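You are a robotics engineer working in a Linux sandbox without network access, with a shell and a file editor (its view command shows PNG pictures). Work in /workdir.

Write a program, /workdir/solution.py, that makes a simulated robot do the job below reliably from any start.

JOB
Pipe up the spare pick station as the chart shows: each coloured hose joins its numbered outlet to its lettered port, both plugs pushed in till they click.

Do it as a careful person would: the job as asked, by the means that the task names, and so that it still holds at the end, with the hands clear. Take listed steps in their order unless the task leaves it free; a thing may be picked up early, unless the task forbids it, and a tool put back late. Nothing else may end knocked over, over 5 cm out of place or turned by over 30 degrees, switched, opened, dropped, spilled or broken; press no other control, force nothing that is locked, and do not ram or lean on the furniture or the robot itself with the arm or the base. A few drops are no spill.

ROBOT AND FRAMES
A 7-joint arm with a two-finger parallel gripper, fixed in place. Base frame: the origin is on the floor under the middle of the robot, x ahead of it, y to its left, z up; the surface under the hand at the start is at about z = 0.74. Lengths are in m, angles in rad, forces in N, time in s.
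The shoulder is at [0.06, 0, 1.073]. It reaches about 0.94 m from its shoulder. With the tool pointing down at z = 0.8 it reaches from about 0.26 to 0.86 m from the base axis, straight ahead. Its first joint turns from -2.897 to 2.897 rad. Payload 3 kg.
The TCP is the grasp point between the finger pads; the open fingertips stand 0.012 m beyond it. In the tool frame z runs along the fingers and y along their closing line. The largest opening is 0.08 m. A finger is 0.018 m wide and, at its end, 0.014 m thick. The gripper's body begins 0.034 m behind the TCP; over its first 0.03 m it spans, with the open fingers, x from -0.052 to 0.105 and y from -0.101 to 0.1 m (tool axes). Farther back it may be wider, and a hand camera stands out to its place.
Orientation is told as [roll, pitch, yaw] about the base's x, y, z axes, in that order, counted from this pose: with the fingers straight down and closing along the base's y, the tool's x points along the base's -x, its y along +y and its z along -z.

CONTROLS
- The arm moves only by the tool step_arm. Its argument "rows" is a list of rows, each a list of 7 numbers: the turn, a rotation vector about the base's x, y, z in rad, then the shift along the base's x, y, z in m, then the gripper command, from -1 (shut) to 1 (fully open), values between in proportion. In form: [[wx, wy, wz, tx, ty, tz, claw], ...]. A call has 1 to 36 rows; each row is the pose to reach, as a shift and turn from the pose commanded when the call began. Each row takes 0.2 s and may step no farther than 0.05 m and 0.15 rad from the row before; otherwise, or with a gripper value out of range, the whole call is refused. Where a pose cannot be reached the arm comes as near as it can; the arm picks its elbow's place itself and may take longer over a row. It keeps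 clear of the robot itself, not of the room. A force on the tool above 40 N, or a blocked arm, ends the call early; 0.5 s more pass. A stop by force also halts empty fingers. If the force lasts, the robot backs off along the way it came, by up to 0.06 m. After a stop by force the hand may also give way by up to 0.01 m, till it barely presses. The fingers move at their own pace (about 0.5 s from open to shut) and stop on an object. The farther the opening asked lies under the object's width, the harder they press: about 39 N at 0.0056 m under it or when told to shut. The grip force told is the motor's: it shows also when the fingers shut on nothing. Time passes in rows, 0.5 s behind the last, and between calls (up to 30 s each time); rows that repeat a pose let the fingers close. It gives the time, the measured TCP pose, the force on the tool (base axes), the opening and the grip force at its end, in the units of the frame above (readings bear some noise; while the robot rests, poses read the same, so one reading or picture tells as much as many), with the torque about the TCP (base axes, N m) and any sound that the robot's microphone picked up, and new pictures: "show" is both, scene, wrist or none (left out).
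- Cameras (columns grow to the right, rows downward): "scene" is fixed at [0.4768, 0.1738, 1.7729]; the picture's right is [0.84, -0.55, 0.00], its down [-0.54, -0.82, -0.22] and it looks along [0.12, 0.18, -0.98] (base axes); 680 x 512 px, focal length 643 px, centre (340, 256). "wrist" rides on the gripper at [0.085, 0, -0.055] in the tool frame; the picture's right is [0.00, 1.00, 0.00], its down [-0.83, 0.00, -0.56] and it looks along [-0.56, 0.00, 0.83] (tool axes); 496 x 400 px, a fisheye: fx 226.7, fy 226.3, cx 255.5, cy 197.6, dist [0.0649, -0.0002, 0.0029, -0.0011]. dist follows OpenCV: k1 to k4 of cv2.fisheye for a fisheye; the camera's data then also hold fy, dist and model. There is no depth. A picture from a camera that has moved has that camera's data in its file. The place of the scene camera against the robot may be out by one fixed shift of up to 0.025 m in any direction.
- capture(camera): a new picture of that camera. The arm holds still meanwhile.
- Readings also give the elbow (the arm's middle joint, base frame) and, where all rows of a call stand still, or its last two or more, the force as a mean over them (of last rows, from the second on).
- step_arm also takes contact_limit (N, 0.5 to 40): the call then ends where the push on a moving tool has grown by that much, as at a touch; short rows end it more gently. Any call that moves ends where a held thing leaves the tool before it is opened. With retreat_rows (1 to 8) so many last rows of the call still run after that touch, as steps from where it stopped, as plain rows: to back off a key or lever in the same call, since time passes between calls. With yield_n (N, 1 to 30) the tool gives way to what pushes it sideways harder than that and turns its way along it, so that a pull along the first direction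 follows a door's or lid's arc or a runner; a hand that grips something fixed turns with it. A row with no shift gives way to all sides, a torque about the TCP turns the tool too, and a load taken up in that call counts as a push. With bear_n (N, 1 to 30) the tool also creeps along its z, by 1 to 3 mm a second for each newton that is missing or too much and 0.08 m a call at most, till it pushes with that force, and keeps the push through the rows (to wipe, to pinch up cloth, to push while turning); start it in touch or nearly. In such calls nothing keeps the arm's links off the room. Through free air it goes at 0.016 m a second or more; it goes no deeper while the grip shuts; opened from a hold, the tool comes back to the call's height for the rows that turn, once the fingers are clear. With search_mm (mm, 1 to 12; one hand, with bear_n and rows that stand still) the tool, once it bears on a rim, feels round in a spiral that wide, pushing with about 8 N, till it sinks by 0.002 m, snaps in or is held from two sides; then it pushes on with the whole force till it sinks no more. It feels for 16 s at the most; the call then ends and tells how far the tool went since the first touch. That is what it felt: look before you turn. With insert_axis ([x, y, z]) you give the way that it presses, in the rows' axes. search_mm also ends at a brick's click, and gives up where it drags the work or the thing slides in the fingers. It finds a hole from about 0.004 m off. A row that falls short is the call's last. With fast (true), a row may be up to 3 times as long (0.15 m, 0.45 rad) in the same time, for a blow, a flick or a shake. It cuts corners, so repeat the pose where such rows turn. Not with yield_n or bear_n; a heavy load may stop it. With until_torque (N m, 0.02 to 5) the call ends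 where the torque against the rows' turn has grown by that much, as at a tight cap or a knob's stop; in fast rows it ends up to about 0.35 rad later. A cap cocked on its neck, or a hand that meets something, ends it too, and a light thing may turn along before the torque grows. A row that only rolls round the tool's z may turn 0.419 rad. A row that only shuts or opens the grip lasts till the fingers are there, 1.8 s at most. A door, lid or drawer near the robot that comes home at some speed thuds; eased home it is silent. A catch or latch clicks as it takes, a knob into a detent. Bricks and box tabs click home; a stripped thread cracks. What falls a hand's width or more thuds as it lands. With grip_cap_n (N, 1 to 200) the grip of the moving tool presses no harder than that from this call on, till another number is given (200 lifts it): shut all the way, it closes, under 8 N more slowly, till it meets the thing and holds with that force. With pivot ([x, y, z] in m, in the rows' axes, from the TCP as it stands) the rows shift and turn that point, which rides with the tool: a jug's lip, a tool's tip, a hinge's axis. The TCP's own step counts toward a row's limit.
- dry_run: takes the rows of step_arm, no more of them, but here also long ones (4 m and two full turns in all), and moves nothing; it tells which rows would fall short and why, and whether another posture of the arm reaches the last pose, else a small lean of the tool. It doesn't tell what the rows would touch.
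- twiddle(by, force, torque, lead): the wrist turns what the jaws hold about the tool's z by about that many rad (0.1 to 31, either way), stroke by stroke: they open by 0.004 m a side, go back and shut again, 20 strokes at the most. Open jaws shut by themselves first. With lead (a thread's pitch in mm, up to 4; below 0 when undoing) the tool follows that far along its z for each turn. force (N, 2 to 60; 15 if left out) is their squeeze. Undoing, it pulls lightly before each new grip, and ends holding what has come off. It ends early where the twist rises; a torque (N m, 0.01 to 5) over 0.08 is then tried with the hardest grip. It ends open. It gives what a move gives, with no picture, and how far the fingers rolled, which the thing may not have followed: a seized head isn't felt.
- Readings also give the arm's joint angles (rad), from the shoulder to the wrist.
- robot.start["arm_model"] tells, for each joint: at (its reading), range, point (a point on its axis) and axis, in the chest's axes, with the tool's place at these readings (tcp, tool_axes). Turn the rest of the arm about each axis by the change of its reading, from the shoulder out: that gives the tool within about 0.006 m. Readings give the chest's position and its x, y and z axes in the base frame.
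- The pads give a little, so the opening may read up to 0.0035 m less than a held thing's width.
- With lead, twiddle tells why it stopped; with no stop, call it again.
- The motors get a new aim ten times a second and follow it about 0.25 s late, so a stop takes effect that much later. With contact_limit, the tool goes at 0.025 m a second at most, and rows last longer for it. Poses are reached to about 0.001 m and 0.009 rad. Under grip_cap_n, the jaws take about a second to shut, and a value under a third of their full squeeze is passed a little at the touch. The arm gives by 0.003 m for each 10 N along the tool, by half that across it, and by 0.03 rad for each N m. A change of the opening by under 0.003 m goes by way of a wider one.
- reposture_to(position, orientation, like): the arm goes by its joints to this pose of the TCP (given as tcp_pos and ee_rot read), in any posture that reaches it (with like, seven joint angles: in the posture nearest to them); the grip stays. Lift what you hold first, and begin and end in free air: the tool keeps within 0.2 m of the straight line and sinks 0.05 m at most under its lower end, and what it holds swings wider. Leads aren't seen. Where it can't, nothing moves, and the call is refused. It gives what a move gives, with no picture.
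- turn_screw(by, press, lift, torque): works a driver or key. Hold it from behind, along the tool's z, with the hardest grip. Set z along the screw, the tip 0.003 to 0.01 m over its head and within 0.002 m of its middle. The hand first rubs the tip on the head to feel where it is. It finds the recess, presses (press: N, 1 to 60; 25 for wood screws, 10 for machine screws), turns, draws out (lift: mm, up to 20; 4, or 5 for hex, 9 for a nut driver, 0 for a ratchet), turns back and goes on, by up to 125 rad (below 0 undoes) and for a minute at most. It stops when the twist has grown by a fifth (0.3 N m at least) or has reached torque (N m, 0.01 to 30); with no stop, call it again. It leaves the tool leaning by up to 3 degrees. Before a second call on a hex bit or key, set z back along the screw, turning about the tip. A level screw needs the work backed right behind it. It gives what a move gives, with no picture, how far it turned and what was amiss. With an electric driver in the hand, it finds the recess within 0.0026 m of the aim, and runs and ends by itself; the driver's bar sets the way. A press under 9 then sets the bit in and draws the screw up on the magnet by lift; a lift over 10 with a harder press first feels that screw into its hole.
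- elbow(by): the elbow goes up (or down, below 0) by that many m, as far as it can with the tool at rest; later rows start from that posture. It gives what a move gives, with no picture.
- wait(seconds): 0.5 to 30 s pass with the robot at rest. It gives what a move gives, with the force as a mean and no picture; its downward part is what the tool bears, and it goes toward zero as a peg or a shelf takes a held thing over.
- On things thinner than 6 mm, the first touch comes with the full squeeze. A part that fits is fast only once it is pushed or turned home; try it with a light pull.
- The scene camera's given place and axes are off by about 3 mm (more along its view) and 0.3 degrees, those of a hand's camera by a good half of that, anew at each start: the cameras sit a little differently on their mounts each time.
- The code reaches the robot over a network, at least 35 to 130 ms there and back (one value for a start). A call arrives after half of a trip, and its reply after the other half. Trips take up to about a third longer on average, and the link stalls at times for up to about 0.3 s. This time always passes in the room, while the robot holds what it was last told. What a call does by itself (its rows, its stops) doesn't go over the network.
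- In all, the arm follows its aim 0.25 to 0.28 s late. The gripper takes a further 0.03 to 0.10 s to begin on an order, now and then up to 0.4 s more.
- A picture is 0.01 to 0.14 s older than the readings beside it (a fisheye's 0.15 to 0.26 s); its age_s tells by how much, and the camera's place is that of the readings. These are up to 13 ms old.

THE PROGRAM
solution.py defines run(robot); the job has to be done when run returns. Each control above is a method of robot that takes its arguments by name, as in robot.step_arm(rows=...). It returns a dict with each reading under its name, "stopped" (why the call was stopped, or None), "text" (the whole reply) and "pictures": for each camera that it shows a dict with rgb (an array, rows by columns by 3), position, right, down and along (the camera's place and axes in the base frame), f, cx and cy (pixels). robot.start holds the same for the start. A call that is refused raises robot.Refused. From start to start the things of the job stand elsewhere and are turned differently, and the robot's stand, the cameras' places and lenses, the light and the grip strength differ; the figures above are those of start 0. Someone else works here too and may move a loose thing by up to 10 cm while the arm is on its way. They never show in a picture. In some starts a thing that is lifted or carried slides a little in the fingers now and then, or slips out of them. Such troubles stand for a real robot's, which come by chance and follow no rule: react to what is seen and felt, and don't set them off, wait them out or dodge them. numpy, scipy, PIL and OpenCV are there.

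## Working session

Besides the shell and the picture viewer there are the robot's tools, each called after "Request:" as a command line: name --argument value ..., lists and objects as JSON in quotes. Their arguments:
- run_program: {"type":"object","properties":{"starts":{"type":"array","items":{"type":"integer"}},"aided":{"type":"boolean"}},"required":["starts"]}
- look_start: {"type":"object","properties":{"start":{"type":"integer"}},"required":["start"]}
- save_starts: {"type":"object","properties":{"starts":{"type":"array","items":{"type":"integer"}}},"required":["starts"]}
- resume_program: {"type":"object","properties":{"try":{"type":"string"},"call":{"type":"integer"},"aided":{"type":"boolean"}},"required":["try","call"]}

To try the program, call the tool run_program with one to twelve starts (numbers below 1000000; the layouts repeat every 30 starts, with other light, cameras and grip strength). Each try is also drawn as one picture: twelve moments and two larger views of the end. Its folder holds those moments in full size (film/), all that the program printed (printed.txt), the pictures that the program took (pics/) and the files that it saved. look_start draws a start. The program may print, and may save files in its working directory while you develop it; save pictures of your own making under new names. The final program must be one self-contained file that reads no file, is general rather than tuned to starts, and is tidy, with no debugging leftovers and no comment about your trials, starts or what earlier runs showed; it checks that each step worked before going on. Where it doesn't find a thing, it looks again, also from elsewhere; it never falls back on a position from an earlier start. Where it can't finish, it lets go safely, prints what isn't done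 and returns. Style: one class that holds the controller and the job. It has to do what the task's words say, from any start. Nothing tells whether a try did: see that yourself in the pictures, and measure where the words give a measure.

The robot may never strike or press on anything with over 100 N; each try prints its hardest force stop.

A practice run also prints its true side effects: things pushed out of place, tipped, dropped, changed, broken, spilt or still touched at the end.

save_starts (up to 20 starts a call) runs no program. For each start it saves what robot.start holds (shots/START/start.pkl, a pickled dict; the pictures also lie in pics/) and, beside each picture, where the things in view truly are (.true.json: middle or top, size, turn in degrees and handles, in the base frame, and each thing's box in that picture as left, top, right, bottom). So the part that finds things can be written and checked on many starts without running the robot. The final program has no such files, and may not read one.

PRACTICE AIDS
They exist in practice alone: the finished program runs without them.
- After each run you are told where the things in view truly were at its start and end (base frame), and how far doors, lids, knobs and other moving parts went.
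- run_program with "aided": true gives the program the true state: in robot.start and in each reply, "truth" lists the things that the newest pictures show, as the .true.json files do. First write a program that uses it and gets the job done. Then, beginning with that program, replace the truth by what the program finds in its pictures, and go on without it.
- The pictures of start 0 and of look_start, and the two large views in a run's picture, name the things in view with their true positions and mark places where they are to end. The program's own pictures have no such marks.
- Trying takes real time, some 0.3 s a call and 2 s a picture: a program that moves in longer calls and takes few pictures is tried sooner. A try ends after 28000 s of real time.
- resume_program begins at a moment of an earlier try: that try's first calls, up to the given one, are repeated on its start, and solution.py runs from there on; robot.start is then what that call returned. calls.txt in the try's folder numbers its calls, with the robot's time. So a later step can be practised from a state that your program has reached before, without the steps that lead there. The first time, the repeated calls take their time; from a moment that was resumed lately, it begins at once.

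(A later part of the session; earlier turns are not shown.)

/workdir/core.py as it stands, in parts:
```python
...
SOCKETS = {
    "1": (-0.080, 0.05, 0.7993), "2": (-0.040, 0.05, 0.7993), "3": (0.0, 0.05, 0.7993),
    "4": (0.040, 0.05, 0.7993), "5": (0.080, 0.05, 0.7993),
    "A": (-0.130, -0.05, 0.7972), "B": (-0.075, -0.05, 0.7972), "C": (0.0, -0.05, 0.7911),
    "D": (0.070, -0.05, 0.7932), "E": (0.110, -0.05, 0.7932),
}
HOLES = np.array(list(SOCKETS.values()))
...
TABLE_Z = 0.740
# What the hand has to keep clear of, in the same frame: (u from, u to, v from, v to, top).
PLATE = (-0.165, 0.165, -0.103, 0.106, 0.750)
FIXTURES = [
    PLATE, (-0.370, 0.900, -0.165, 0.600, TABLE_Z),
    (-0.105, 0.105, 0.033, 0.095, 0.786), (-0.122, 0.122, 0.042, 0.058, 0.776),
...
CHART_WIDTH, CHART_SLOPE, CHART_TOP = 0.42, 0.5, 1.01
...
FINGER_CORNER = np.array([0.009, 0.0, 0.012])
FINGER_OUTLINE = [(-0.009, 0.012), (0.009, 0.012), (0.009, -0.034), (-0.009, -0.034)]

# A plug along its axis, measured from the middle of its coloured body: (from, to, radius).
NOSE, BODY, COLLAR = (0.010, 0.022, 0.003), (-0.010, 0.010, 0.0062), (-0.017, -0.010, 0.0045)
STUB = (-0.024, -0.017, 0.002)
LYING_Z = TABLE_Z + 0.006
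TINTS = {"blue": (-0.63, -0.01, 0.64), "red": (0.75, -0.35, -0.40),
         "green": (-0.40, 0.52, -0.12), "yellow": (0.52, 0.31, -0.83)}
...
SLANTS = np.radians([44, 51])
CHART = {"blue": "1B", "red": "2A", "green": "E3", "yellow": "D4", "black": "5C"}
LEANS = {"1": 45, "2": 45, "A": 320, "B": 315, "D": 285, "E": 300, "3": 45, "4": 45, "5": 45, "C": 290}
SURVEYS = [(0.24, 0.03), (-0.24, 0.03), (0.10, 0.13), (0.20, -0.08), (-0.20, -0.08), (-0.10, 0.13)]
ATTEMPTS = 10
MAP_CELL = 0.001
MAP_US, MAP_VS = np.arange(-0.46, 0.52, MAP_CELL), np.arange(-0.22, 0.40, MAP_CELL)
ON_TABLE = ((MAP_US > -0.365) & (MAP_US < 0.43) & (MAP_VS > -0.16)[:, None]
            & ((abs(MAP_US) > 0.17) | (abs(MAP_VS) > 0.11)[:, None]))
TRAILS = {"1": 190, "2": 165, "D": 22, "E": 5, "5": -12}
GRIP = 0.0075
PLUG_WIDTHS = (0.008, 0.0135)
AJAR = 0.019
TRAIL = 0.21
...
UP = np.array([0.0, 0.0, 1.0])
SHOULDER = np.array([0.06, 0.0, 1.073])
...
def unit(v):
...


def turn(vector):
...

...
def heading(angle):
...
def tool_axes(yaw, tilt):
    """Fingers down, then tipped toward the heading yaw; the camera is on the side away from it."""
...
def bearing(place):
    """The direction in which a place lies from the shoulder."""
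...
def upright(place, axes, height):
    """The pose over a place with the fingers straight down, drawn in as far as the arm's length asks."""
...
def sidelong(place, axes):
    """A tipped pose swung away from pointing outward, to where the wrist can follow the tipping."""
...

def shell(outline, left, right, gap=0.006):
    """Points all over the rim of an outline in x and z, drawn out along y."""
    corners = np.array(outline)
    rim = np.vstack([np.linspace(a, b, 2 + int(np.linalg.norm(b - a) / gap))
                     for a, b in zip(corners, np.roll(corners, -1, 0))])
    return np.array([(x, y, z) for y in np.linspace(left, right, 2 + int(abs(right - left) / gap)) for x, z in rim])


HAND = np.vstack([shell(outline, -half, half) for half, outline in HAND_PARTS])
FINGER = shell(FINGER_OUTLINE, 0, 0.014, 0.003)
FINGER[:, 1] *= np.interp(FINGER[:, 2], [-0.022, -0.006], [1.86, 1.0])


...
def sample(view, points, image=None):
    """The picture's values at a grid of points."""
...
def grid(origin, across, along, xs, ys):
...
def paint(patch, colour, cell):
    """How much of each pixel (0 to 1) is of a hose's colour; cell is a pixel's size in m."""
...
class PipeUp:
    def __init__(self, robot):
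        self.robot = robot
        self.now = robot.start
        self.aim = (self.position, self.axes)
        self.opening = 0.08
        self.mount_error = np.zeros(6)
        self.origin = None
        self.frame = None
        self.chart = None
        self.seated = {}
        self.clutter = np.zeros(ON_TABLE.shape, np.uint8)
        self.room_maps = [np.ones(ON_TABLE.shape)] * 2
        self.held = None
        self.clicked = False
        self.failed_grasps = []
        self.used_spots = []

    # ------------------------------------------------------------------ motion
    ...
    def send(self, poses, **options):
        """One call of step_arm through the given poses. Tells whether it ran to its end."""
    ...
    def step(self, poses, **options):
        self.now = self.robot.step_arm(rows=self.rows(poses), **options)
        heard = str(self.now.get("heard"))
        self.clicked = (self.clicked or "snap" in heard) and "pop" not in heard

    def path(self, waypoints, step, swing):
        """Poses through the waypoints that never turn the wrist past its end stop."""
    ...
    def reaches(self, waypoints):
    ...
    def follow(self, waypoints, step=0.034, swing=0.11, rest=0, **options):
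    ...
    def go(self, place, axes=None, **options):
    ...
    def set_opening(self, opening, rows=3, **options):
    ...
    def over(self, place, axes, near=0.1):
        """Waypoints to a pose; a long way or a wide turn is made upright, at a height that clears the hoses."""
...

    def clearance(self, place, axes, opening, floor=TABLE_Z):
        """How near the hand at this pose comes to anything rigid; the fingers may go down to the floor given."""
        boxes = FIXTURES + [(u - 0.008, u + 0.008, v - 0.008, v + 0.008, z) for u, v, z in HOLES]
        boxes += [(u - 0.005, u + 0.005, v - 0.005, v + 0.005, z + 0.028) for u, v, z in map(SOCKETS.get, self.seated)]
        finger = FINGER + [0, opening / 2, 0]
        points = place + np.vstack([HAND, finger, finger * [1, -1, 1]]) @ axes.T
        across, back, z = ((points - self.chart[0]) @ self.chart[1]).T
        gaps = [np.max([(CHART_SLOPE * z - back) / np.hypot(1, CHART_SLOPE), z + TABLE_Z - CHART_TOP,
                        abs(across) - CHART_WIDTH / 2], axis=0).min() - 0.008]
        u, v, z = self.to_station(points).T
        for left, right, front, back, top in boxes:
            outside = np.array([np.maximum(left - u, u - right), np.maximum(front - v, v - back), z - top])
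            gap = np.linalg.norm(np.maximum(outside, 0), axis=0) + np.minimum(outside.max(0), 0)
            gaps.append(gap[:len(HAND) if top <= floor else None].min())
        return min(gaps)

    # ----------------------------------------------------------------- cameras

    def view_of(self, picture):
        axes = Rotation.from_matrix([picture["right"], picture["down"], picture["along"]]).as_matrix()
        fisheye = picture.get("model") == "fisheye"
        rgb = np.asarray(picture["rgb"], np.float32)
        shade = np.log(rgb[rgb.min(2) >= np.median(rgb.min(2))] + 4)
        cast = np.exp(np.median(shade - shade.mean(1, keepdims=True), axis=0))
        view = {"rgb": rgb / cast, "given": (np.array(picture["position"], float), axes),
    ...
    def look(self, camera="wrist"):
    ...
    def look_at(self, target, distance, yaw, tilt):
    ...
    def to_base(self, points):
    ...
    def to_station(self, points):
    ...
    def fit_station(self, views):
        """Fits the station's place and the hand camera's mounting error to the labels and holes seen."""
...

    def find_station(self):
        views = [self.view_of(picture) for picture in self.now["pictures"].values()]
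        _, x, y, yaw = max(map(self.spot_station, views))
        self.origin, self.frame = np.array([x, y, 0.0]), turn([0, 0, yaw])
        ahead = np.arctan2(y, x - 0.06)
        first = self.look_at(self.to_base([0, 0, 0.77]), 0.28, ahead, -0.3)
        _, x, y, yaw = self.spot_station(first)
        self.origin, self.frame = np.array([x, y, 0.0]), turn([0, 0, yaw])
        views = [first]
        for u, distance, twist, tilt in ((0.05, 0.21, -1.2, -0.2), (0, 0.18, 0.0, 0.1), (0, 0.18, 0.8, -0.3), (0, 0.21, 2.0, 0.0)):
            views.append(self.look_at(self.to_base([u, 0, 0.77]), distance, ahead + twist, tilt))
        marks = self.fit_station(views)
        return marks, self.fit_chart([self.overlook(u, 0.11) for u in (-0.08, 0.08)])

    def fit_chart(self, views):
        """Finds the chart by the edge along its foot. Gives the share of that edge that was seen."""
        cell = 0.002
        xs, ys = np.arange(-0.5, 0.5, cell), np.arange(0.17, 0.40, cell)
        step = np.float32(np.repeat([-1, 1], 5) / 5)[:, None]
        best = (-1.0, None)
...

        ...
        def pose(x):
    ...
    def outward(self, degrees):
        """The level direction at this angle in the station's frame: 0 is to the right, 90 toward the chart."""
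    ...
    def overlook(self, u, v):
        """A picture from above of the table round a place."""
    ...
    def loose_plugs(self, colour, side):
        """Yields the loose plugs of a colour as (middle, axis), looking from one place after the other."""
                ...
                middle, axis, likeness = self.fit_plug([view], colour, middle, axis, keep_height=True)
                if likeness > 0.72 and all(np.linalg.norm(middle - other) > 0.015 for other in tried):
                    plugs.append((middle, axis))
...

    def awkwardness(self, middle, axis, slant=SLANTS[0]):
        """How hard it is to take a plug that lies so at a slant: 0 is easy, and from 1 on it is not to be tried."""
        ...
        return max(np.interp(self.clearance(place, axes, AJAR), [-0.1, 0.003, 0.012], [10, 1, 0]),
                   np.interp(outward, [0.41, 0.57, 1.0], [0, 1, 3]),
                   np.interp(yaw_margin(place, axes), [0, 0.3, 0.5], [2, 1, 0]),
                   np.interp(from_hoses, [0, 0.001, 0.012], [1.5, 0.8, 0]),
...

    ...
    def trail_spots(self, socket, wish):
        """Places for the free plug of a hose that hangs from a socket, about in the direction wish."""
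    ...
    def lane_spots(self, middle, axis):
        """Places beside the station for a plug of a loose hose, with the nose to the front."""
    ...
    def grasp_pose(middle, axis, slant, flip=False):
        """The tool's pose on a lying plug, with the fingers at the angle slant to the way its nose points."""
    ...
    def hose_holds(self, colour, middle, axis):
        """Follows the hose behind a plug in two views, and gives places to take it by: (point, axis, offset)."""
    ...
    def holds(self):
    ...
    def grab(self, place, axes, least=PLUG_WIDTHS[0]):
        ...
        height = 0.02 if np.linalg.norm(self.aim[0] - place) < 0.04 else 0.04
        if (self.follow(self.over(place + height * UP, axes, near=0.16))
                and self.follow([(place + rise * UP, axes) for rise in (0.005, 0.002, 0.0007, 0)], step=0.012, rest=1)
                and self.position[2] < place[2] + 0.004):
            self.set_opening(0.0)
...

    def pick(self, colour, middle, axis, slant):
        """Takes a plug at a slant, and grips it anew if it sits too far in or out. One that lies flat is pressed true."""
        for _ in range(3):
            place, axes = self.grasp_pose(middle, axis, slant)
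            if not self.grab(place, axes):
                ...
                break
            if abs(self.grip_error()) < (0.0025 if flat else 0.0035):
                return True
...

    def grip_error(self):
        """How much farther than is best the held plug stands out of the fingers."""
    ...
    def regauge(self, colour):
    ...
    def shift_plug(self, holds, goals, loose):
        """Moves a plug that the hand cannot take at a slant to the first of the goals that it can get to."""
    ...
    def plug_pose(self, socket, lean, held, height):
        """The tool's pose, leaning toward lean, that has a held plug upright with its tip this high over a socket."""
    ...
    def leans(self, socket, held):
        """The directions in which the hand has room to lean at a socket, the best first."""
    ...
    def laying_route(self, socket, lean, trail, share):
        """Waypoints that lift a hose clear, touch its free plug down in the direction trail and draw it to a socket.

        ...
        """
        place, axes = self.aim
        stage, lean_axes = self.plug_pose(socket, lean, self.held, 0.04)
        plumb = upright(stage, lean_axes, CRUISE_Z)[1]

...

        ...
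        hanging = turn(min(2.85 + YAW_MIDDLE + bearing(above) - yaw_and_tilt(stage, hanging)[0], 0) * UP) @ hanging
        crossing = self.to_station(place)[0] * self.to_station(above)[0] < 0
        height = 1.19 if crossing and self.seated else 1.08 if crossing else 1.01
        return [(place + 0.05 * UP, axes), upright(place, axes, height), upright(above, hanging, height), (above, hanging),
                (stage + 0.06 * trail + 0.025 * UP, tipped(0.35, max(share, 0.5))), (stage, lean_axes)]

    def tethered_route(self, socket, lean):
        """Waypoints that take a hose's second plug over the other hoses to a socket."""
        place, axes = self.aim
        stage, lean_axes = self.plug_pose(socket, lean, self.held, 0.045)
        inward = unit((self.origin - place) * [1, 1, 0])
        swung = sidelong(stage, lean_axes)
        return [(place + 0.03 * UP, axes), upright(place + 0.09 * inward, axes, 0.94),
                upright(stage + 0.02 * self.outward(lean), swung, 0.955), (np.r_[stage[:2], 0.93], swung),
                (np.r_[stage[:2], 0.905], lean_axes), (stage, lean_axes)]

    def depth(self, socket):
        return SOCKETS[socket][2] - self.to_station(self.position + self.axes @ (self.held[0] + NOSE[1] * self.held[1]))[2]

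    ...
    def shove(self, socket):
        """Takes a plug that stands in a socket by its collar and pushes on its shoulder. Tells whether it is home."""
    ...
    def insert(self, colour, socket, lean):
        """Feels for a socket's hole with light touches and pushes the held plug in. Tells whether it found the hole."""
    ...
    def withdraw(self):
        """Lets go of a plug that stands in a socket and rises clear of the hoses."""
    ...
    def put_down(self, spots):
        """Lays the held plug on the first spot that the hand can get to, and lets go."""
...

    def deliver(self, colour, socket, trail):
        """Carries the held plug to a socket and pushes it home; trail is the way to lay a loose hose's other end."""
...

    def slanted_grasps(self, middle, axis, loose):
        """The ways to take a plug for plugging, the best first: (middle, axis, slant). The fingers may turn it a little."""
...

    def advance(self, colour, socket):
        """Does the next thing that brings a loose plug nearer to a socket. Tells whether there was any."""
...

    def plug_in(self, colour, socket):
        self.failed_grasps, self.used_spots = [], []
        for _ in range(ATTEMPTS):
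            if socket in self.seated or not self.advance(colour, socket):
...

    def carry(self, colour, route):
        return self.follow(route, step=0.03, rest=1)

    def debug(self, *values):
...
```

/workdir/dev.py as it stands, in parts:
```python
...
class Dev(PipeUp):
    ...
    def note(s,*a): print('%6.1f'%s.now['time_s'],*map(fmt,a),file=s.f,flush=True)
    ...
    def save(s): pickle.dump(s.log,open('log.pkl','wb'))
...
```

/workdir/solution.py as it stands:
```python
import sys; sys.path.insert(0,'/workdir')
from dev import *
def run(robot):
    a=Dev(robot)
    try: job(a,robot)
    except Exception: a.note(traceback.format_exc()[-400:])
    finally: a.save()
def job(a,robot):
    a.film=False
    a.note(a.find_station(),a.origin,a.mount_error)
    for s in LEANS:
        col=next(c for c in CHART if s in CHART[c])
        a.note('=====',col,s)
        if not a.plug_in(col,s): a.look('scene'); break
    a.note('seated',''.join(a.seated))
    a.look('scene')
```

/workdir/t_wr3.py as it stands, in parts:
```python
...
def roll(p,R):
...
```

```bash
cd /workdir && cat > ed1.py <<'E'
s=open('core.py').read()
def rep(a,b,n=1):
    global s
    assert s.count(a)==n,(s.count(a),a)
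    s=s.replace(a,b)
def between(a,b,new):
    global s
    i=s.index(a); j=s.index(b,i); s=s[:i]+new+s[j:]

rep('''PLATE = (-0.165, 0.165, -0.103, 0.106, 0.750)
FIXTURES = [
    PLATE, (''','''FIXTURES = [
    (-0.165, 0.165, -0.103, 0.106, 0.750), (''')
rep('''FINGER_OUTLINE = [(-0.009, 0.012), (0.009, 0.012), (0.009, -0.034), (-0.009, -0.034)]
''','''FINGER_OUTLINE = [(-0.009, 0.012), (0.009, 0.012), (0.009, -0.034), (-0.009, -0.034)]
# The wrist's housing is a cylinder that stands behind the hand and to one side of it.
WRIST_BEHIND, WRIST_ASIDE, WRIST_ENDS, WRIST_RADIUS = 0.207, 0.088, (-0.04, 0.10), 0.05
''')
rep('''SURVEYS = [(0.24, 0.03), (-0.24, 0.03), (0.10, 0.13), (0.20, -0.08), (-0.20, -0.08), (-0.10, 0.13)]
ATTEMPTS = 10''','''SURVEYS = [(0.24, 0.03), (-0.24, 0.03), (0.10, 0.13), (0.20, -0.08), (0.06, -0.10),
           (-0.20, -0.08), (-0.10, 0.13), (-0.06, -0.10)]
ATTEMPTS, ROUNDS = 7, 3''')
rep('(MAP_VS > -0.16)','(MAP_VS > -0.17)')
rep('''TRAILS = {"1": 190, "2": 165, "D": 22, "E": 5, "5": -12}''','''TRAILS = {"blue": 190, "red": 165, "yellow": 22, "green": 5, "black": -12}''')
rep('''def shell(outline''','''def wrist_roll(place, axes):
    """About the angle that the arm's last joint has at a pose."""
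    flange = place - WRIST_BEHIND * axes[:, 2]
    out, left = heading(bearing(flange)), heading(bearing(flange) + np.pi / 2)
    radius = (flange - SHOULDER) @ out
    x, y, _ = ((0.6 - 2.1 * radius) * out + (1.5 - radius) * UP - 0.23 * (axes[:, 2] @ left) * left) @ axes
    return -np.arctan2(y, x)


def shell(outline''')
rep('''        self.clicked = False
        self.failed_grasps = []
''','''        self.clicked = False
        self.popped = False
        self.failed_grasps = []
''')
rep('''            self.aim = (self.position, self.axes)
        return arrived
''','''            self.aim = (self.position, self.axes)
        return arrived and "leant on" not in self.now["text"]
''')
rep('''and "pop" not in heard
''','''and "pop" not in heard
        self.popped = self.popped or "pop" in heard
''')
between('    def clearance(self','    # ----------------------------------------------------------------- cameras','''    def raise_elbow(self):
        if abs(self.now["joint angles"][2]) > 0.3:
            self.now = self.robot.elbow(by=0.2)
            self.aim = (self.position, self.axes)

    def gap(self, points, floor=0.0):
        """How near points come to the chart, the seated plugs and the fixtures that stand higher than floor."""
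        boxes = FIXTURES + [(u - 0.008, u + 0.008, v - 0.008, v + 0.008, z) for u, v, z in HOLES]
        boxes += [(u - 0.005, u + 0.005, v - 0.005, v + 0.005, z + 0.028) for u, v, z in map(SOCKETS.get, self.seated)]
        across, back, z = ((points - self.chart[0]) @ self.chart[1]).T
        gaps = [np.max([(CHART_SLOPE * z - back) / np.hypot(1, CHART_SLOPE), z + TABLE_Z - CHART_TOP,
                        abs(across) - CHART_WIDTH / 2], axis=0).min() - 0.008]
        u, v, z = self.to_station(points).T
        for left, right, front, back, top in (box for box in boxes if box[4] > floor):
            outside = np.array([np.maximum(left - u, u - right), np.maximum(front - v, v - back), z - top])
            gaps.append((np.linalg.norm(np.maximum(outside, 0), axis=0) + np.minimum(outside.max(0), 0)).min())
        return min(gaps)

    def clearance(self, place, axes):
        """The room round the hand at a pose; its fingers stand ajar and may go down to the table."""
        return min(self.gap(place + HAND @ axes.T), self.gap(place + FINGERS @ axes.T, TABLE_Z))

    def wrist_clearance(self, place, axes, roll):
        """The room round the wrist's housing at a pose, with the last joint at the angle roll."""
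        spine = np.array([(WRIST_ASIDE, along, -WRIST_BEHIND) for along in np.linspace(*WRIST_ENDS, 12)])
        return self.gap(place + spine @ (axes @ turn(-roll * UP)).T) - WRIST_RADIUS

''')
rep('''FINGER[:, 1] *= np.interp(FINGER[:, 2], [-0.022, -0.006], [1.86, 1.0])
''','''FINGER[:, 1] = AJAR / 2 + FINGER[:, 1] * np.interp(FINGER[:, 2], [-0.022, -0.006], [1.86, 1.0])
FINGERS = np.vstack([FINGER, FINGER * [1, -1, 1]])
''')
import re
s=re.sub(r'self\.clearance\(([^()]*), AJAR\)',r'self.clearance(\1)',s)
between('    def find_station(self):','    def fit_chart','''    def sight_station(self, views):
        """Takes the station's rough place from the best of the views. Tells whether any shows it."""
        score, x, y, yaw = max(map(self.spot_station, views))
        self.origin, self.frame, self.chart = np.array([x, y, 0.0]), turn(yaw * UP), None
        return score > 0.55

    def measure_station(self):
        """Looks at the station from five sides, and then at the chart's foot. Tells whether both fit what is seen."""
        ahead = bearing(self.origin)
        views = [self.look_at(self.to_base([0, 0, 0.77]), 0.28, ahead, -0.3)]
        if not self.sight_station(views):
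            return False
        for u, distance, twist, tilt in ((0.05, 0.21, -1.2, -0.2), (0, 0.18, 0, 0.1), (0, 0.18, 0.8, -0.3), (0, 0.21, 2, 0)):
            views.append(self.look_at(self.to_base([u, 0, 0.77]), distance, ahead + twist, tilt))
        return self.fit_station(views) > 50 and self.fit_chart([self.overlook(u, 0.11) for u in (-0.08, 0.08)]) > 0.6

    def find_station(self):
        """Looks for the station from one place after the other."""
        views = [self.view_of(picture) for picture in self.now["pictures"].values()]
        for ahead in (0.0, 0.9, -0.5, 0.45):
            if self.sight_station(views) and self.measure_station():
                return True
            self.follow(self.over(0.42 * heading(ahead) + 1.1 * UP, tool_axes(ahead, -0.2)), rest=1)
            views = [self.look("scene"), self.look()]
        return False

''')
rep('likeness > 0.72 and all','likeness > 0.64 and all')
rep('''                   np.interp(outward, [0.41, 0.57, 1.0], [0, 1, 3]),
''','''                   np.interp(self.wrist_clearance(place, axes, wrist_roll(place, axes)), [-0.1, 0.004, 0.02], [10, 1, 0]),
                   np.interp(outward, [0.41, 0.57, 1.0], [0, 1, 3]),
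''')
rep('''        if (self.follow(self.over(place + height * UP, axes, near=0.16))
''','''        if (self.follow(self.over(place + height * UP, axes, near=0.16))
                and self.wrist_clearance(place, axes, self.now["joint angles"][6]) > 0.002
''')
rep('''        for _ in range(3):
            place, axes = self.grasp_pose(middle, axis, slant)''','''        for least, most in GRIP_ERRORS:
            place, axes = self.grasp_pose(middle, axis, slant)''')
rep('if abs(self.grip_error()) < (0.0025 if flat else 0.0035):','if least < self.grip_error() < most:')
rep('''GRIP = 0.0075
''','''GRIP = 0.0075
GRIP_ERRORS = [(-0.003, 0.0035), (-0.0035, 0.0045), (-0.0045, 0.0055)]
''')
rep('''        crossing = self.to_station(place)[0] * self.to_station(above)[0] < 0
''','''        crossing = self.to_station(place)[0] * np.sign(self.to_station(above)[0]) < 0.165
''')
rep('''        return [(place + 0.05 * UP, axes), upright(place, axes, height), upright(above, hanging, height), (above, hanging),
''','''        return [upright(place, axes, height), upright(above, hanging, height), (above, hanging),
''')
between('''        place, axes = self.aim
        stage, lean_axes = self.plug_pose(socket, lean, self.held, 0.045)''','    def depth','''        stage, lean_axes = self.plug_pose(socket, lean, self.held, 0.045)
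        swung = sidelong(stage, lean_axes)
        return [upright(stage + 0.02 * self.outward(lean), swung, 0.955), (np.r_[stage[:2], 0.93], swung),
                (np.r_[stage[:2], 0.905], lean_axes), (stage, lean_axes)]

''')
between('    def deliver(self','    def slanted_grasps','''    def plan_route(self, socket, trail):
        """A lean at the socket and waypoints to there that the arm can follow, or None."""
        for lean, share in itertools.product(self.leans(socket, self.held), (0,) if trail is None else (1, 0.5, 0)):
            route = self.tethered_route(socket, lean) if trail is None else self.laying_route(socket, lean, trail, share)
            if self.reaches(route + [self.plug_pose(socket, lean, self.held, -0.012)]):
                self.debug("lean", lean, share)
                return lean, route
        return None

    def deliver(self, colour, socket):
        """Carries the held plug to a socket and pushes it home. A loose hose's other end is laid out on the way."""
        anchor = self.anchor(colour)
        spots = self.trail_spots(anchor or socket, TRAILS[colour])
        place, axes = self.aim
        inward = unit((self.origin - place) * [1, 1, 0]) * (0.09 if anchor else 0.0)
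        lifted = self.follow([(place + 0.04 * UP, axes), upright(place + inward, axes, 0.94)], step=0.03)
        self.raise_elbow()
        plan = lifted and self.plan_route(socket, None if anchor else spots[0][1])
        if plan and self.carry(colour, plan[1]) and self.insert(colour, socket, plan[0]):
            if self.clicked or self.shove(socket) or self.shove(socket):
                self.seated[socket] = colour
            self.withdraw()
        else:
            self.put_down(spots if anchor else self.trail_spots(socket, TRAILS[colour] + 30))

    def lay_anew(self, colour, socket):
        """Draws a seated plug out again to lay its hose out afresh, when the free end is out of the hand's reach."""
        middle, axis = LYING_Z * UP, heading(0)
        place, axes = self.grasp_pose(middle, axis, SLANTS[0])
        held = axes.T @ (middle - place), axes.T @ axis
        for lean in self.leans(socket, held):
            place, axes = self.plug_pose(socket, lean, held, -SEATED_DEPTH)
            hover = place - 0.035 * axes[:, 2]
            route = [*self.over(np.r_[hover[:2], 0.97], sidelong(hover, axes)), (np.r_[hover[:2], 0.92], axes), (hover, axes)]
            if self.reaches(route + [(place, axes)]):
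                break
        else:
            return
        if self.follow(route) and self.go(place, axes, step=0.01, rest=1):
            self.set_opening(0.0)
            self.held = held
            idle = self.force
            for lift in np.arange(0.002, 0.02, 0.002) if self.regauge(colour) else []:
                self.send([(place + lift * UP, axes)] * 2)
                self.debug("unplug", lift, self.depth(socket), (idle - self.force)[2])
                if (idle - self.force)[2] > 22 or self.popped:
                    break
            self.send([(self.position, axes)] * 2)
        if self.popped and self.holds():
            self.popped = False
            del self.seated[socket]
            self.deliver(colour, socket)
        else:
            self.withdraw()

''')
between('    def advance(self','    def carry(self','''    def anchor(self, colour):
        """The socket in which a hose already has one end, or None."""
        return next((socket for socket in CHART[colour] if socket in self.seated), None)

    def advance(self, colour, socket):
        """Does the next thing that brings a loose plug nearer to a socket. Tells whether there was any."""
        anchor = self.anchor(colour)
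        for middle, axis in self.loose_plugs(colour, np.sign(np.cos(np.radians(TRAILS[colour])))):
            for way in self.slanted_grasps(middle, axis, not anchor):
                start = self.grasp_pose(*way)
                if self.reaches(self.over(start[0] + 0.04 * UP, start[1], near=0.16) + [start]):
                    self.debug("way", np.degrees(way[2]), np.degrees(np.cross(axis, way[1])[2]), self.clearance(*start), self.wrist_clearance(*start, wrist_roll(*start)))
                    if self.pick(colour, *way):
                        self.deliver(colour, socket)
                    self.failed_grasps.append(start)
                    return True
            goals = self.trail_spots(anchor, TRAILS[colour]) if anchor else self.lane_spots(middle, axis)
            if (self.shift_plug([(middle + offset * axis, axis, offset) for offset in (0, -0.007, 0.007)], goals, not anchor)
                    or self.shift_plug(self.hose_holds(colour, middle, axis), goals, not anchor)):
                return True
        return False

    def check_seats(self):
        """After the sound of a plug coming out: looks from three sides which of the seated ones are still there."""
        views = [self.look_at(self.to_base([0, 0, 0.8]), 0.24, bearing(self.origin) + twist, 0) for twist in (-1.2, 0.4, 2)]
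        steps = np.arange(-40, 41) * 0.0005
        for socket, colour in list(self.seated.items()):
            middle = self.to_base(SOCKETS[socket]) + (NOSE[1] - SEATED_DEPTH) * UP
            sides = [unit(np.cross(UP, middle - view["position"])) for view in views]
            patches = [sample(view, grid(middle, side, UP, steps, steps)) for view, side in zip(views, sides)]
            shares = [paint(patch, colour, 0.0005)[28:53, 33:48].mean() for patch in patches]
            self.debug("seat", socket, shares)
            if np.median(shares) < 0.3:
                del self.seated[socket]
        self.popped = False

    def plug_in(self, socket):
        """One round of attempts to get the right plug into a socket."""
        colour = next(colour for colour in CHART if socket in CHART[colour])
        self.debug("=====", colour, socket)
        self.failed_grasps, self.used_spots = [], []
        for _ in range(ATTEMPTS):
            if socket in self.seated or self.popped or not self.advance(colour, socket):
                break
        if self.popped:
            self.check_seats()

    def work(self):
        """Fills the sockets in their order. A hose whose second plug can't be had is laid anew for another round."""
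        rounds = dict.fromkeys(LEANS, 0)
        while waiting := [socket for socket in LEANS if socket not in self.seated and rounds[socket] < ROUNDS]:
            socket = waiting[0]
            colour = next(colour for colour in CHART if socket in CHART[colour])
            self.plug_in(socket)
            rounds[socket] += 1
            if socket not in self.seated and self.anchor(colour) and rounds[socket] < ROUNDS:
                self.lay_anew(colour, self.anchor(colour))

''')
rep('''LYING_Z = TABLE_Z + 0.006
''','''SEATED_DEPTH = 0.0117
LYING_Z = TABLE_Z + 0.006
''')
rep('''    def plug_in(self, socket):
        """One round of attempts to get the right plug into a socket."""
        colour = next(colour for colour in CHART if socket in CHART[colour])
''','''    def plug_in(self, colour, socket):
        """One round of attempts to get a hose's plug into a socket."""
''')
rep('self.plug_in(socket)','self.plug_in(colour, socket)')
open('core.py','w').write(s)
E
python3 ed1.py && python3 -c "import core" && grep -n "clearance(" core.py | cut -c1-150
cat > t_aw.py <<'E'
import pickle,glob,numpy as np,core
from core import *
class R: pass
seat={'yellow':('D','12ABD'),'green':('E','12ABDE'),'yellow4':('D','12ABDE3'),'black':('5','12ABDE345'),'blue':('1','12A'),'red':('2','12')}
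for st in (40,35,32,36,37,31,43):
    L=pickle.load(open('runs/031_start%d/log.pkl'%st,'rb'))
    r=R(); r.start=pickle.load(open('shots/0/start.pkl','rb')); a=PipeUp(r); a.origin,a.frame=L[-1]['origin'],L[-1]['frame']
    a.chart=(a.to_base([0,.24,.74]),a.frame)
    print(st,a.origin[:2].round(2))
    for k in ('green','yellow4','black'):
        s,S=seat[k]; a.seated=dict.fromkeys(S,'x'); w=TRAILS[k.strip('4')]
        foot=np.r_[a.to_base(SOCKETS[s])[:2],LYING_Z]; o=[]
        for off in range(-30,31,10):
            ax=a.outward(w+off); m=foot+TRAIL*ax
            o.append('%d:%d'%(w+off,len(a.slanted_grasps(m,ax,False)))+'(%.1f/%.0f)'%(a.awkwardness(m,ax),1000*a.wrist_clearance(*a.grasp_pose(m,ax,SLANTS[1]),wrist_roll(*a.grasp_pose(m,ax,SLANTS[1])))))
        print('  ',k,*o,'best',np.degrees(np.arctan2(*(a.trail_spots(s,w)[0][1]@a.frame)[1::-1])).round())
E
python3 t_aw.py
```

```text
346:    def clearance(self, place, axes):
350:    def wrist_clearance(self, place, axes, roll):
668:        return max(np.interp(self.clearance(place, axes), [-0.1, 0.003, 0.012], [10, 1, 0]),
669:                   np.interp(self.wrist_clearance(place, axes, wrist_roll(place, axes)), [-0.1, 0.004, 0.02], [10, 1, 0]),
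733:            stand = next((stand for stand in stands if self.clearance(stand, axes) > 0.008), stands[-1])
812:                and self.wrist_clearance(place, axes, self.now["joint angles"][6]) > 0.002
875:            gap = min(self.clearance(*pose), self.finger_room(*pose)[1] - 0.001)
891:                if route and self.clearance(*end) > 0.003 and yaw_margin(*end) > 0.3:
896:                self.debug("shift", self.to_station(middle)[:2], (nose @ self.frame)[:2], np.degrees(way[0]), way[1:], offset, len(route), self.cl
917:            if self.clearance(*pose) > 0.002 and yaw_margin(*pose) > 0.3:
1119:                    self.debug("way", np.degrees(way[2]), np.degrees(np.cross(axis, way[1])[2]), self.clearance(*start), self.wrist_clearance(*st
40 [0.4  0.29]
   green -25:14(0.3/139) -15:14(0.3/137) -5:13(0.3/136) 5:11(0.6/135) 15:9(1.0/136) 25:7(1.2/138) 35:5(1.4/142) best -15.0
   yellow4 -8:13(0.3/121) 2:12(0.3/118) 12:10(0.7/115) 22:8(1.0/114) 32:6(1.3/115) 42:3(1.4/119) 52:2(1.6/124) best 2.0
   black -42:1(1.1/69) -32:9(0.3/62) -22:14(0.3/54) -12:14(0.3/46) -2:13(0.3/39) 8:12(0.3/37) 18:10(0.7/39) best -12.0
35 [0.44 0.19]
   green -25:13(0.2/136) -15:12(0.4/135) -5:10(0.8/135) 5:8(1.1/136) 15:6(1.3/139) 25:4(1.5/143) 35:2(1.6/147) best -15.0
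   yellow4 -8:11(0.6/122) 2:9(0.9/119) 12:7(1.2/118) 22:5(1.4/119) 32:4(1.5/123) 42:2(1.6/127) 52:1(1.7/132) best 2.0
   black -42:1(1.1/63) -32:9(0.2/56) -22:14(0.2/51) -12:13(0.2/43) -2:12(0.4/38) 8:10(0.8/38) 18:8(1.1/44) best -16.0
32 [0.44 0.26]
   green -25:14(0.2/134) -15:13(0.2/132) -5:12(0.4/130) 5:10(0.8/130) 15:8(1.1/131) 25:6(1.3/134) 35:4(1.5/139) best -15.0
   yellow4 -8:13(0.2/119) 2:11(0.5/115) 12:9(0.9/112) 22:7(1.2/111) 32:6(1.4/113) 42:3(1.5/118) 52:2(1.6/126) best 2.0
   black -42:2(1.1/63) -32:9(0.2/55) -22:14(0.2/49) -12:14(0.2/39) -2:13(0.2/31) 8:12(0.5/27) 18:9(0.9/28) best -12.0
36 [0.51 0.26]
   green -25:14(0.2/116) -15:13(0.2/110) -5:12(0.4/104) 5:10(0.8/99) 15:8(1.1/96) 25:6(1.4/94) 35:4(1.5/97) best -15.0
   yellow4 -8:13(0.2/105) 2:11(0.6/97) 12:9(1.0/90) 22:7(1.2/85) 32:5(1.4/83) 42:2(1.6/87) 52:1(1.6/104) best 2.0
   black -42:2(1.1/49) -32:9(0.2/38) -22:14(0.2/28) -12:14(0.4/20) -2:11(0.9/9) 8:6(1.4/0) 18:1(1.4/-7) best -20.0
37 [0.51 0.19]
   green -25:13(0.3/116) -15:12(0.3/111) -5:10(0.7/107) 5:8(1.1/105) 15:6(1.3/105) 25:4(1.5/108) 35:2(1.6/120) best -15.0
   yellow4 -8:12(0.5/108) 2:9(0.9/102) 12:7(1.2/98) 22:5(1.4/96) 32:4(1.5/100) 42:2(1.6/112) 52:1(1.7/129) best 2.0
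   black -42:1(1.1/47) -32:9(0.3/36) -22:14(0.3/28) -12:13(0.3/21) -2:10(0.6/10) 8:6(0.9/2) 18:2(1.2/-4) best -20.0
31 [0.55 0.36]
   green -25:14(0.2/105) -15:14(0.2/96) -5:13(0.2/86) 5:12(0.3/76) 15:10(0.8/65) 25:6(1.1/53) 35:4(1.3/40) best -11.0
   yellow4 -8:14(0.2/93) 2:13(0.2/81) 12:12(0.5/68) 22:9(0.9/55) 32:6(1.2/41) 42:2(1.4/27) 52:0(1.6/10) best 2.0
   black -42:2(1.1/46) -32:9(0.2/33) -22:14(0.8/21) -12:11(1.5/10) -2:7(2.1/1) 8:4(3.0/-9) 18:1(3.7/-15) best -20.0
43 [0.55 0.29]
   green -25:14(0.3/105) -15:14(0.3/96) -5:12(0.3/88) 5:10(0.7/79) 15:8(1.0/70) 25:5(1.3/61) 35:2(1.5/51) best -15.0
   yellow4 -8:13(0.3/95) 2:12(0.4/84) 12:10(0.8/73) 22:8(1.1/62) 32:6(1.4/52) 42:2(1.5/42) 52:0(1.6/36) best 2.0
   black -42:1(1.1/43) -32:9(0.3/30) -22:13(0.8/18) -12:11(1.4/8) -2:7(1.9/-0) 8:2(2.8/-10) 18:0(3.4/-17) best -28.0
```

```bash
cd /workdir && python3 - <<'E'
s=open('dev.py').read()
i=s.index('    def carry(s'); s=s[:i]+'''    def where(s,colour,tag):
        s.look('scene',tag)
        s.note('  where',tag,s.to_station(s.position).round(3),*[(s.to_station(t['centre']).round(3),t['tilt']) for t in s.T if t['name']==colour+' hose plug' and np.linalg.norm(t['centre']-s.position)>0.04 and np.linalg.norm(s.to_station(t['centre'])-SOCKETS['5'])>0.03])
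    def carry(s,colour,route):
        if not (s.film and colour=='black' and not s.anchor(colour)): return super().carry(colour,route)
        for k,part in enumerate([route[:3],route[3:4],route[4:]]):
            r=super().carry(colour,part); s.where(colour,'carry%d'%k)
            if not r: break
        return r
    def withdraw(s):
        f=s.film and list(s.seated)[-1:]==['5']
        if f: s.where('black','in')
        super().withdraw()
        if f: s.where('black','out')
    def raise_elbow(s):
        q=np.round(s.now['joint angles'],2); p=s.position; super().raise_elbow()
        if abs(q[2])>0.3: s.note('elbow',q,np.round(s.now['joint angles'],2),(s.position-p).round(3))
    film=False
'''
open('dev.py','w').write(s)
open('sol_dev.py','w').write('''import sys; sys.path.insert(0,'/workdir')
from dev import *
def run(robot):
    a=Dev(robot)
    try: job(a,robot)
    except Exception: a.note(traceback.format_exc()[-600:])
    finally: a.save()
def job(a,robot):
    a.film=True
    a.note('station',a.find_station(),a.origin,a.mount_error)
    a.work()
    a.note('seated',''.join(a.seated))
    a.check_seats()
    a.look('scene')
''')
E
cp sol_dev.py solution.py; python3 -c "import dev"
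```

```text
(no output)
```

Request:
run_program --starts '[31,37,43,35,39,36]' --aided true

```text
start 31: the program ran to its end; ended at 951 s after 675 calls; force stops 0; side effects: none; picture: runs/032_start31/film.png
truly, at the start (base frame, m): blue air hose middle [0.407, 0.547, 0.743]; blue hose plug middle [0.504, 0.65, 0.746], turned -42.0 degrees; blue hose plug middle [0.316, 0.439, 0.746], turned -42.0 degrees; red air hose middle [0.774, 0.149, 0.743]; red hose plug middle [0.89, 0.23, 0.746], turned -57.0 degrees; red hose plug middle [0.653, 0.077, 0.746], turned -57.0 degrees; green air hose middle [0.38, 0.666, 0.743]; green hose plug middle [0.482, 0.764, 0.746], turned -45.0 degrees; green hose plug middle [0.284, 0.562, 0.746], turned -45.0 degrees; yellow air hose middle [0.698, 0.224, 0.743]; yellow hose plug middle [0.796, 0.326, 0.746], turned -46.0 degrees; yellow hose plug middle [0.594, 0.128, 0.746], turned -46.0 degrees; black air hose middle [0.435, 0.617, 0.743]; black hose plug middle [0.535, 0.718, 0.746], turned -43.0 degrees; black hose plug middle [0.343, 0.51, 0.746], turned -43.0 degrees
truly, at the end (base frame, m): blue air hose middle [0.464, 0.43, 0.857]; blue hose plug middle [0.458, 0.38, 0.806], turned -116.0 degrees; blue hose plug middle [0.525, 0.455, 0.809], turned 112.0 degrees; red air hose middle [0.486, 0.425, 0.878]; red hose plug middle [0.419, 0.42, 0.807], turned -135.0 degrees; red hose plug middle [0.553, 0.426, 0.809], turned 113.0 degrees; green air hose middle [0.568, 0.329, 0.855]; green hose plug middle [0.582, 0.398, 0.808], turned 12.0 degrees; green hose plug middle [0.589, 0.25, 0.802], turned -68.0 degrees; yellow air hose middle [0.57, 0.351, 0.862]; yellow hose plug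 middle [0.61, 0.37, 0.808], turned -84.0 degrees; yellow hose plug middle [0.561, 0.278, 0.802], turned -7.0 degrees; black air hose middle [0.57, 0.36, 0.861]; black hose plug middle [0.512, 0.328, 0.8], turned 84.0 degrees; black hose plug middle [0.639, 0.342, 0.808], turned 102.0 degrees; piping chart middle [0.786, 0.594, 0.873], turned -43.0 degrees

start 37: the program ran to its end; ended at 920 s after 566 calls; force stops 0; side effects: none; picture: runs/032_start37/film.png
truly, at the start (base frame, m): blue air hose middle [0.386, 0.371, 0.743]; blue hose plug middle [0.479, 0.477, 0.746], turned -39.0 degrees; blue hose plug middle [0.3, 0.259, 0.746], turned -39.0 degrees; red air hose middle [0.764, -0.021, 0.743]; red hose plug middle [0.834, 0.102, 0.746], turned -32.0 degrees; red hose plug middle [0.685, -0.138, 0.746], turned -32.0 degrees; green air hose middle [0.382, 0.493, 0.743]; green hose plug middle [0.504, 0.564, 0.746], turned -58.0 degrees; green hose plug middle [0.264, 0.415, 0.746], turned -58.0 degrees; yellow air hose middle [0.679, 0.089, 0.743]; yellow hose plug middle [0.76, 0.205, 0.746], turned -37.0 degrees; yellow hose plug middle [0.589, -0.021, 0.746], turned -37.0 degrees; black air hose middle [0.322, 0.438, 0.743]; black hose plug middle [0.445, 0.509, 0.746], turned -58.0 degrees; black hose plug middle [0.205, 0.359, 0.746], turned -58.0 degrees
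truly, at the end (base frame, m): blue air hose middle [0.429, 0.258, 0.861]; blue hose plug middle [0.423, 0.203, 0.806], turned -116.0 degrees; blue hose plug middle [0.49, 0.278, 0.808], turned 112.0 degrees; red air hose middle [0.446, 0.263, 0.873]; red hose plug middle [0.518, 0.25, 0.808], turned -68.0 degrees; red hose plug middle [0.384, 0.243, 0.806], turned 30.0 degrees; green air hose middle [0.521, 0.151, 0.846]; green hose plug middle [0.546, 0.221, 0.808], turned 22.0 degrees; green hose plug middle [0.554, 0.073, 0.803], turned 7.0 degrees; yellow air hose middle [0.561, 0.159, 0.876]; yellow hose plug middle [0.575, 0.193, 0.809], turned -25.0 degrees; yellow hose plug middle [0.526, 0.102, 0.802], turned -9.0 degrees; black air hose middle [0.544, 0.134, 0.846]; black hose plug middle [0.476, 0.151, 0.8], turned 132.0 degrees; black hose plug middle [0.603, 0.165, 0.808], turned 113.0 degrees; piping chart middle [0.812, 0.389, 0.873], turned -37.0 degrees

start 43: the program ran to its end; ended at 712 s after 466 calls; force stops 0; side effects: none; picture: runs/032_start43/film.png
truly, at the start (base frame, m): blue air hose middle [0.46, 0.516, 0.743]; blue hose plug middle [0.564, 0.612, 0.746], turned -45.0 degrees; blue hose plug middle [0.363, 0.413, 0.746], turned -45.0 degrees; red air hose middle [0.81, 0.118, 0.743]; red hose plug middle [0.879, 0.242, 0.746], turned -31.0 degrees; red hose plug middle [0.733, 0.0, 0.746], turned -31.0 degrees; green air hose middle [0.347, 0.538, 0.744]; green hose plug middle [0.454, 0.631, 0.746], turned -46.0 degrees; green hose plug middle [0.247, 0.439, 0.746], turned -47.0 degrees; yellow air hose middle [0.731, 0.15, 0.743]; yellow hose plug middle [0.791, 0.278, 0.746], turned -27.0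 degrees; yellow hose plug middle [0.662, 0.026, 0.746], turned -27.0 degrees; black air hose middle [0.403, 0.576, 0.743]; black hose plug middle [0.481, 0.694, 0.746], turned -31.0 degrees; black hose plug middle [0.334, 0.452, 0.746], turned -32.0 degrees
truly, at the end (base frame, m): blue air hose middle [0.463, 0.368, 0.857]; blue hose plug middle [0.458, 0.31, 0.806], turned -129.0 degrees; blue hose plug middle [0.525, 0.384, 0.809], turned 112.0 degrees; red air hose middle [0.485, 0.365, 0.877]; red hose plug middle [0.419, 0.349, 0.807], turned -152.0 degrees; red hose plug middle [0.553, 0.356, 0.809], turned 113.0 degrees; green air hose middle [0.554, 0.252, 0.83]; green hose plug middle [0.582, 0.327, 0.808], turned 70.0 degrees; green hose plug middle [0.589, 0.179, 0.802], turned 9.0 degrees; yellow air hose middle [0.593, 0.261, 0.878]; yellow hose plug middle [0.61, 0.299, 0.808], turned 15.0 degrees; yellow hose plug middle [0.561, 0.208, 0.803], turned -6.0 degrees; black air hose middle [0.576, 0.238, 0.842]; black hose plug middle [0.512, 0.257, 0.8], turned 127.0 degrees; black hose plug middle [0.638, 0.271, 0.808], turned 114.0 degrees; piping chart middle [0.849, 0.504, 0.873], turned -53.0 degrees

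start 35: the program ran to its end; ended at 674 s after 430 calls; force stops 0; side effects: none; picture: runs/032_start35/film.png
truly, at the start (base frame, m): blue air hose middle [0.345, 0.383, 0.743]; blue hose plug middle [0.463, 0.462, 0.746], turned -54.0 degrees; blue hose plug middle [0.233, 0.297, 0.746], turned -54.0 degrees; red air hose middle [0.648, 0.07, 0.743]; red hose plug middle [0.691, 0.204, 0.746], turned -23.0 degrees; red hose plug middle [0.597, -0.062, 0.746], turned -21.0 degrees; green air hose middle [0.263, 0.497, 0.743]; green hose plug middle [0.364, 0.597, 0.746], turned -43.0 degrees; green hose plug middle [0.169, 0.391, 0.746], turned -43.0 degrees; yellow air hose middle [0.676, 0.046, 0.744]; yellow hose plug middle [0.783, 0.132, 0.746], turned -41.0 degrees; yellow hose plug middle [0.544, 0.008, 0.746], turned -81.0 degrees; black air hose middle [0.254, 0.413, 0.743]; black hose plug middle [0.374, 0.488, 0.746], turned -56.0 degrees; black hose plug middle [0.14, 0.33, 0.746], turned -56.0 degrees; piping chart middle [0.676, 0.468, 0.873], turned -39.0 degrees
truly, at the end (base frame, m): blue air hose middle [0.355, 0.26, 0.855]; blue hose plug middle [0.352, 0.203, 0.806], turned -123.0 degrees; blue hose plug middle [0.419, 0.278, 0.808], turned 111.0 degrees; red air hose middle [0.376, 0.262, 0.875]; red hose plug middle [0.313, 0.243, 0.806], turned -123.0 degrees; red hose plug middle [0.447, 0.25, 0.809], turned 112.0 degrees; green air hose middle [0.446, 0.148, 0.834]; green hose plug middle [0.475, 0.221, 0.808], turned 27.0 degrees; green hose plug middle [0.482, 0.074, 0.802], turned 8.0 degrees; yellow air hose middle [0.453, 0.17, 0.852]; yellow hose plug middle [0.504, 0.193, 0.809], turned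 69.0 degrees; yellow hose plug middle [0.455, 0.101, 0.802], turned -96.0 degrees; black air hose middle [0.466, 0.181, 0.828]; black hose plug middle [0.405, 0.151, 0.8], turned 128.0 degrees; black hose plug middle [0.532, 0.165, 0.808], turned 113.0 degrees; piping chart middle [0.676, 0.468, 0.873], turned -39.0 degrees

start 39: the program ran to its end; ended at 651 s after 401 calls; force stops 0; side effects: none; picture: runs/032_start39/film.png
truly, at the start (base frame, m): blue air hose middle [0.298, 0.363, 0.743]; blue hose plug middle [0.405, 0.456, 0.746], turned -47.0 degrees; blue hose plug middle [0.197, 0.264, 0.746], turned -47.0 degrees; red air hose middle [0.703, 0.017, 0.743]; red hose plug middle [0.77, 0.142, 0.746], turned -30.0 degrees; red hose plug middle [0.628, -0.103, 0.746], turned -30.0 degrees; green air hose middle [0.233, 0.441, 0.743]; green hose plug middle [0.329, 0.545, 0.746], turned -41.0 degrees; green hose plug middle [0.144, 0.331, 0.746], turned -41.0 degrees; yellow air hose middle [0.651, 0.102, 0.743]; yellow hose plug middle [0.755, 0.198, 0.746], turned -49.0 degrees; yellow hose plug middle [0.54, 0.013, 0.746], turned -49.0 degrees; black air hose middle [0.309, 0.475, 0.743]; black hose plug middle [0.415, 0.569, 0.746], turned -46.0 degrees; black hose plug middle [0.209, 0.374, 0.746], turned -47.0 degrees; piping chart middle [0.668, 0.469, 0.873], turned -56.0 degrees
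truly, at the end (base frame, m): blue air hose middle [0.358, 0.264, 0.853]; blue hose plug middle [0.352, 0.204, 0.806], turned -114.0 degrees; blue hose plug middle [0.419, 0.278, 0.808], turned 112.0 degrees; red air hose middle [0.384, 0.266, 0.87]; red hose plug middle [0.313, 0.243, 0.806], turned -149.0 degrees; red hose plug middle [0.447, 0.25, 0.808], turned 111.0 degrees; green air hose middle [0.448, 0.147, 0.843]; green hose plug middle [0.475, 0.221, 0.809], turned 23.0 degrees; green hose plug middle [0.483, 0.073, 0.802], turned 8.0 degrees; yellow air hose middle [0.487, 0.157, 0.878]; yellow hose plug middle [0.504, 0.193, 0.808], turned -23.0 degrees; yellow hose plug middle [0.455, 0.102, 0.803], turned -7.0 degrees; black air hose middle [0.471, 0.13, 0.843]; black hose plug middle [0.405, 0.151, 0.8], turned 128.0 degrees; black hose plug middle [0.532, 0.165, 0.809], turned 112.0 degrees; piping chart middle [0.668, 0.469, 0.873], turned -56.0 degrees

start 36: the program ran to its end; ended at 889 s after 562 calls; force stops 0; side effects: none; picture: runs/032_start36/film.png
truly, at the start (base frame, m): blue air hose middle [0.39, 0.462, 0.743]; blue hose plug middle [0.492, 0.561, 0.746], turned -44.0 degrees; blue hose plug middle [0.296, 0.357, 0.746], turned -44.0 degrees; red air hose middle [0.762, 0.033, 0.743]; red hose plug middle [0.862, 0.133, 0.746], turned -47.0 degrees; red hose plug middle [0.655, -0.06, 0.746], turned -47.0 degrees; green air hose middle [0.335, 0.564, 0.743]; green hose plug middle [0.439, 0.661, 0.746], turned -45.0 degrees; green hose plug middle [0.239, 0.461, 0.746], turned -45.0 degrees; yellow air hose middle [0.725, 0.162, 0.743]; yellow hose plug middle [0.803, 0.28, 0.746], turned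 -36.0 degrees; yellow hose plug middle [0.638, 0.05, 0.746], turned -36.0 degrees; black air hose middle [0.335, 0.488, 0.743]; black hose plug middle [0.446, 0.576, 0.746], turned -50.0 degrees; black hose plug middle [0.23, 0.394, 0.746], turned -50.0 degrees; control box middle [0.788, -0.152, 0.765], turned -48.0 degrees
truly, at the end (base frame, m): blue air hose middle [0.426, 0.33, 0.856]; blue hose plug middle [0.423, 0.273, 0.806], turned -126.0 degrees; blue hose plug middle [0.49, 0.349, 0.808], turned 113.0 degrees; red air hose middle [0.449, 0.332, 0.875]; red hose plug middle [0.384, 0.313, 0.806], turned -148.0 degrees; red hose plug middle [0.518, 0.32, 0.808], turned 111.0 degrees; green air hose middle [0.523, 0.222, 0.846]; green hose plug middle [0.546, 0.292, 0.808], turned 22.0 degrees; green hose plug middle [0.554, 0.144, 0.803], turned 7.0 degrees; yellow air hose middle [0.559, 0.23, 0.876]; yellow hose plug middle [0.575, 0.264, 0.809], turned -37.0 degrees; yellow hose plug middle [0.525, 0.172, 0.803], turned -8.0 degrees; black air hose middle [0.541, 0.208, 0.847]; black hose plug middle [0.476, 0.222, 0.8], turned 180.0 degrees; black hose plug middle [0.603, 0.235, 0.808], turned 113.0 degrees; piping chart middle [0.709, 0.57, 0.873], turned -40.0 degrees
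```

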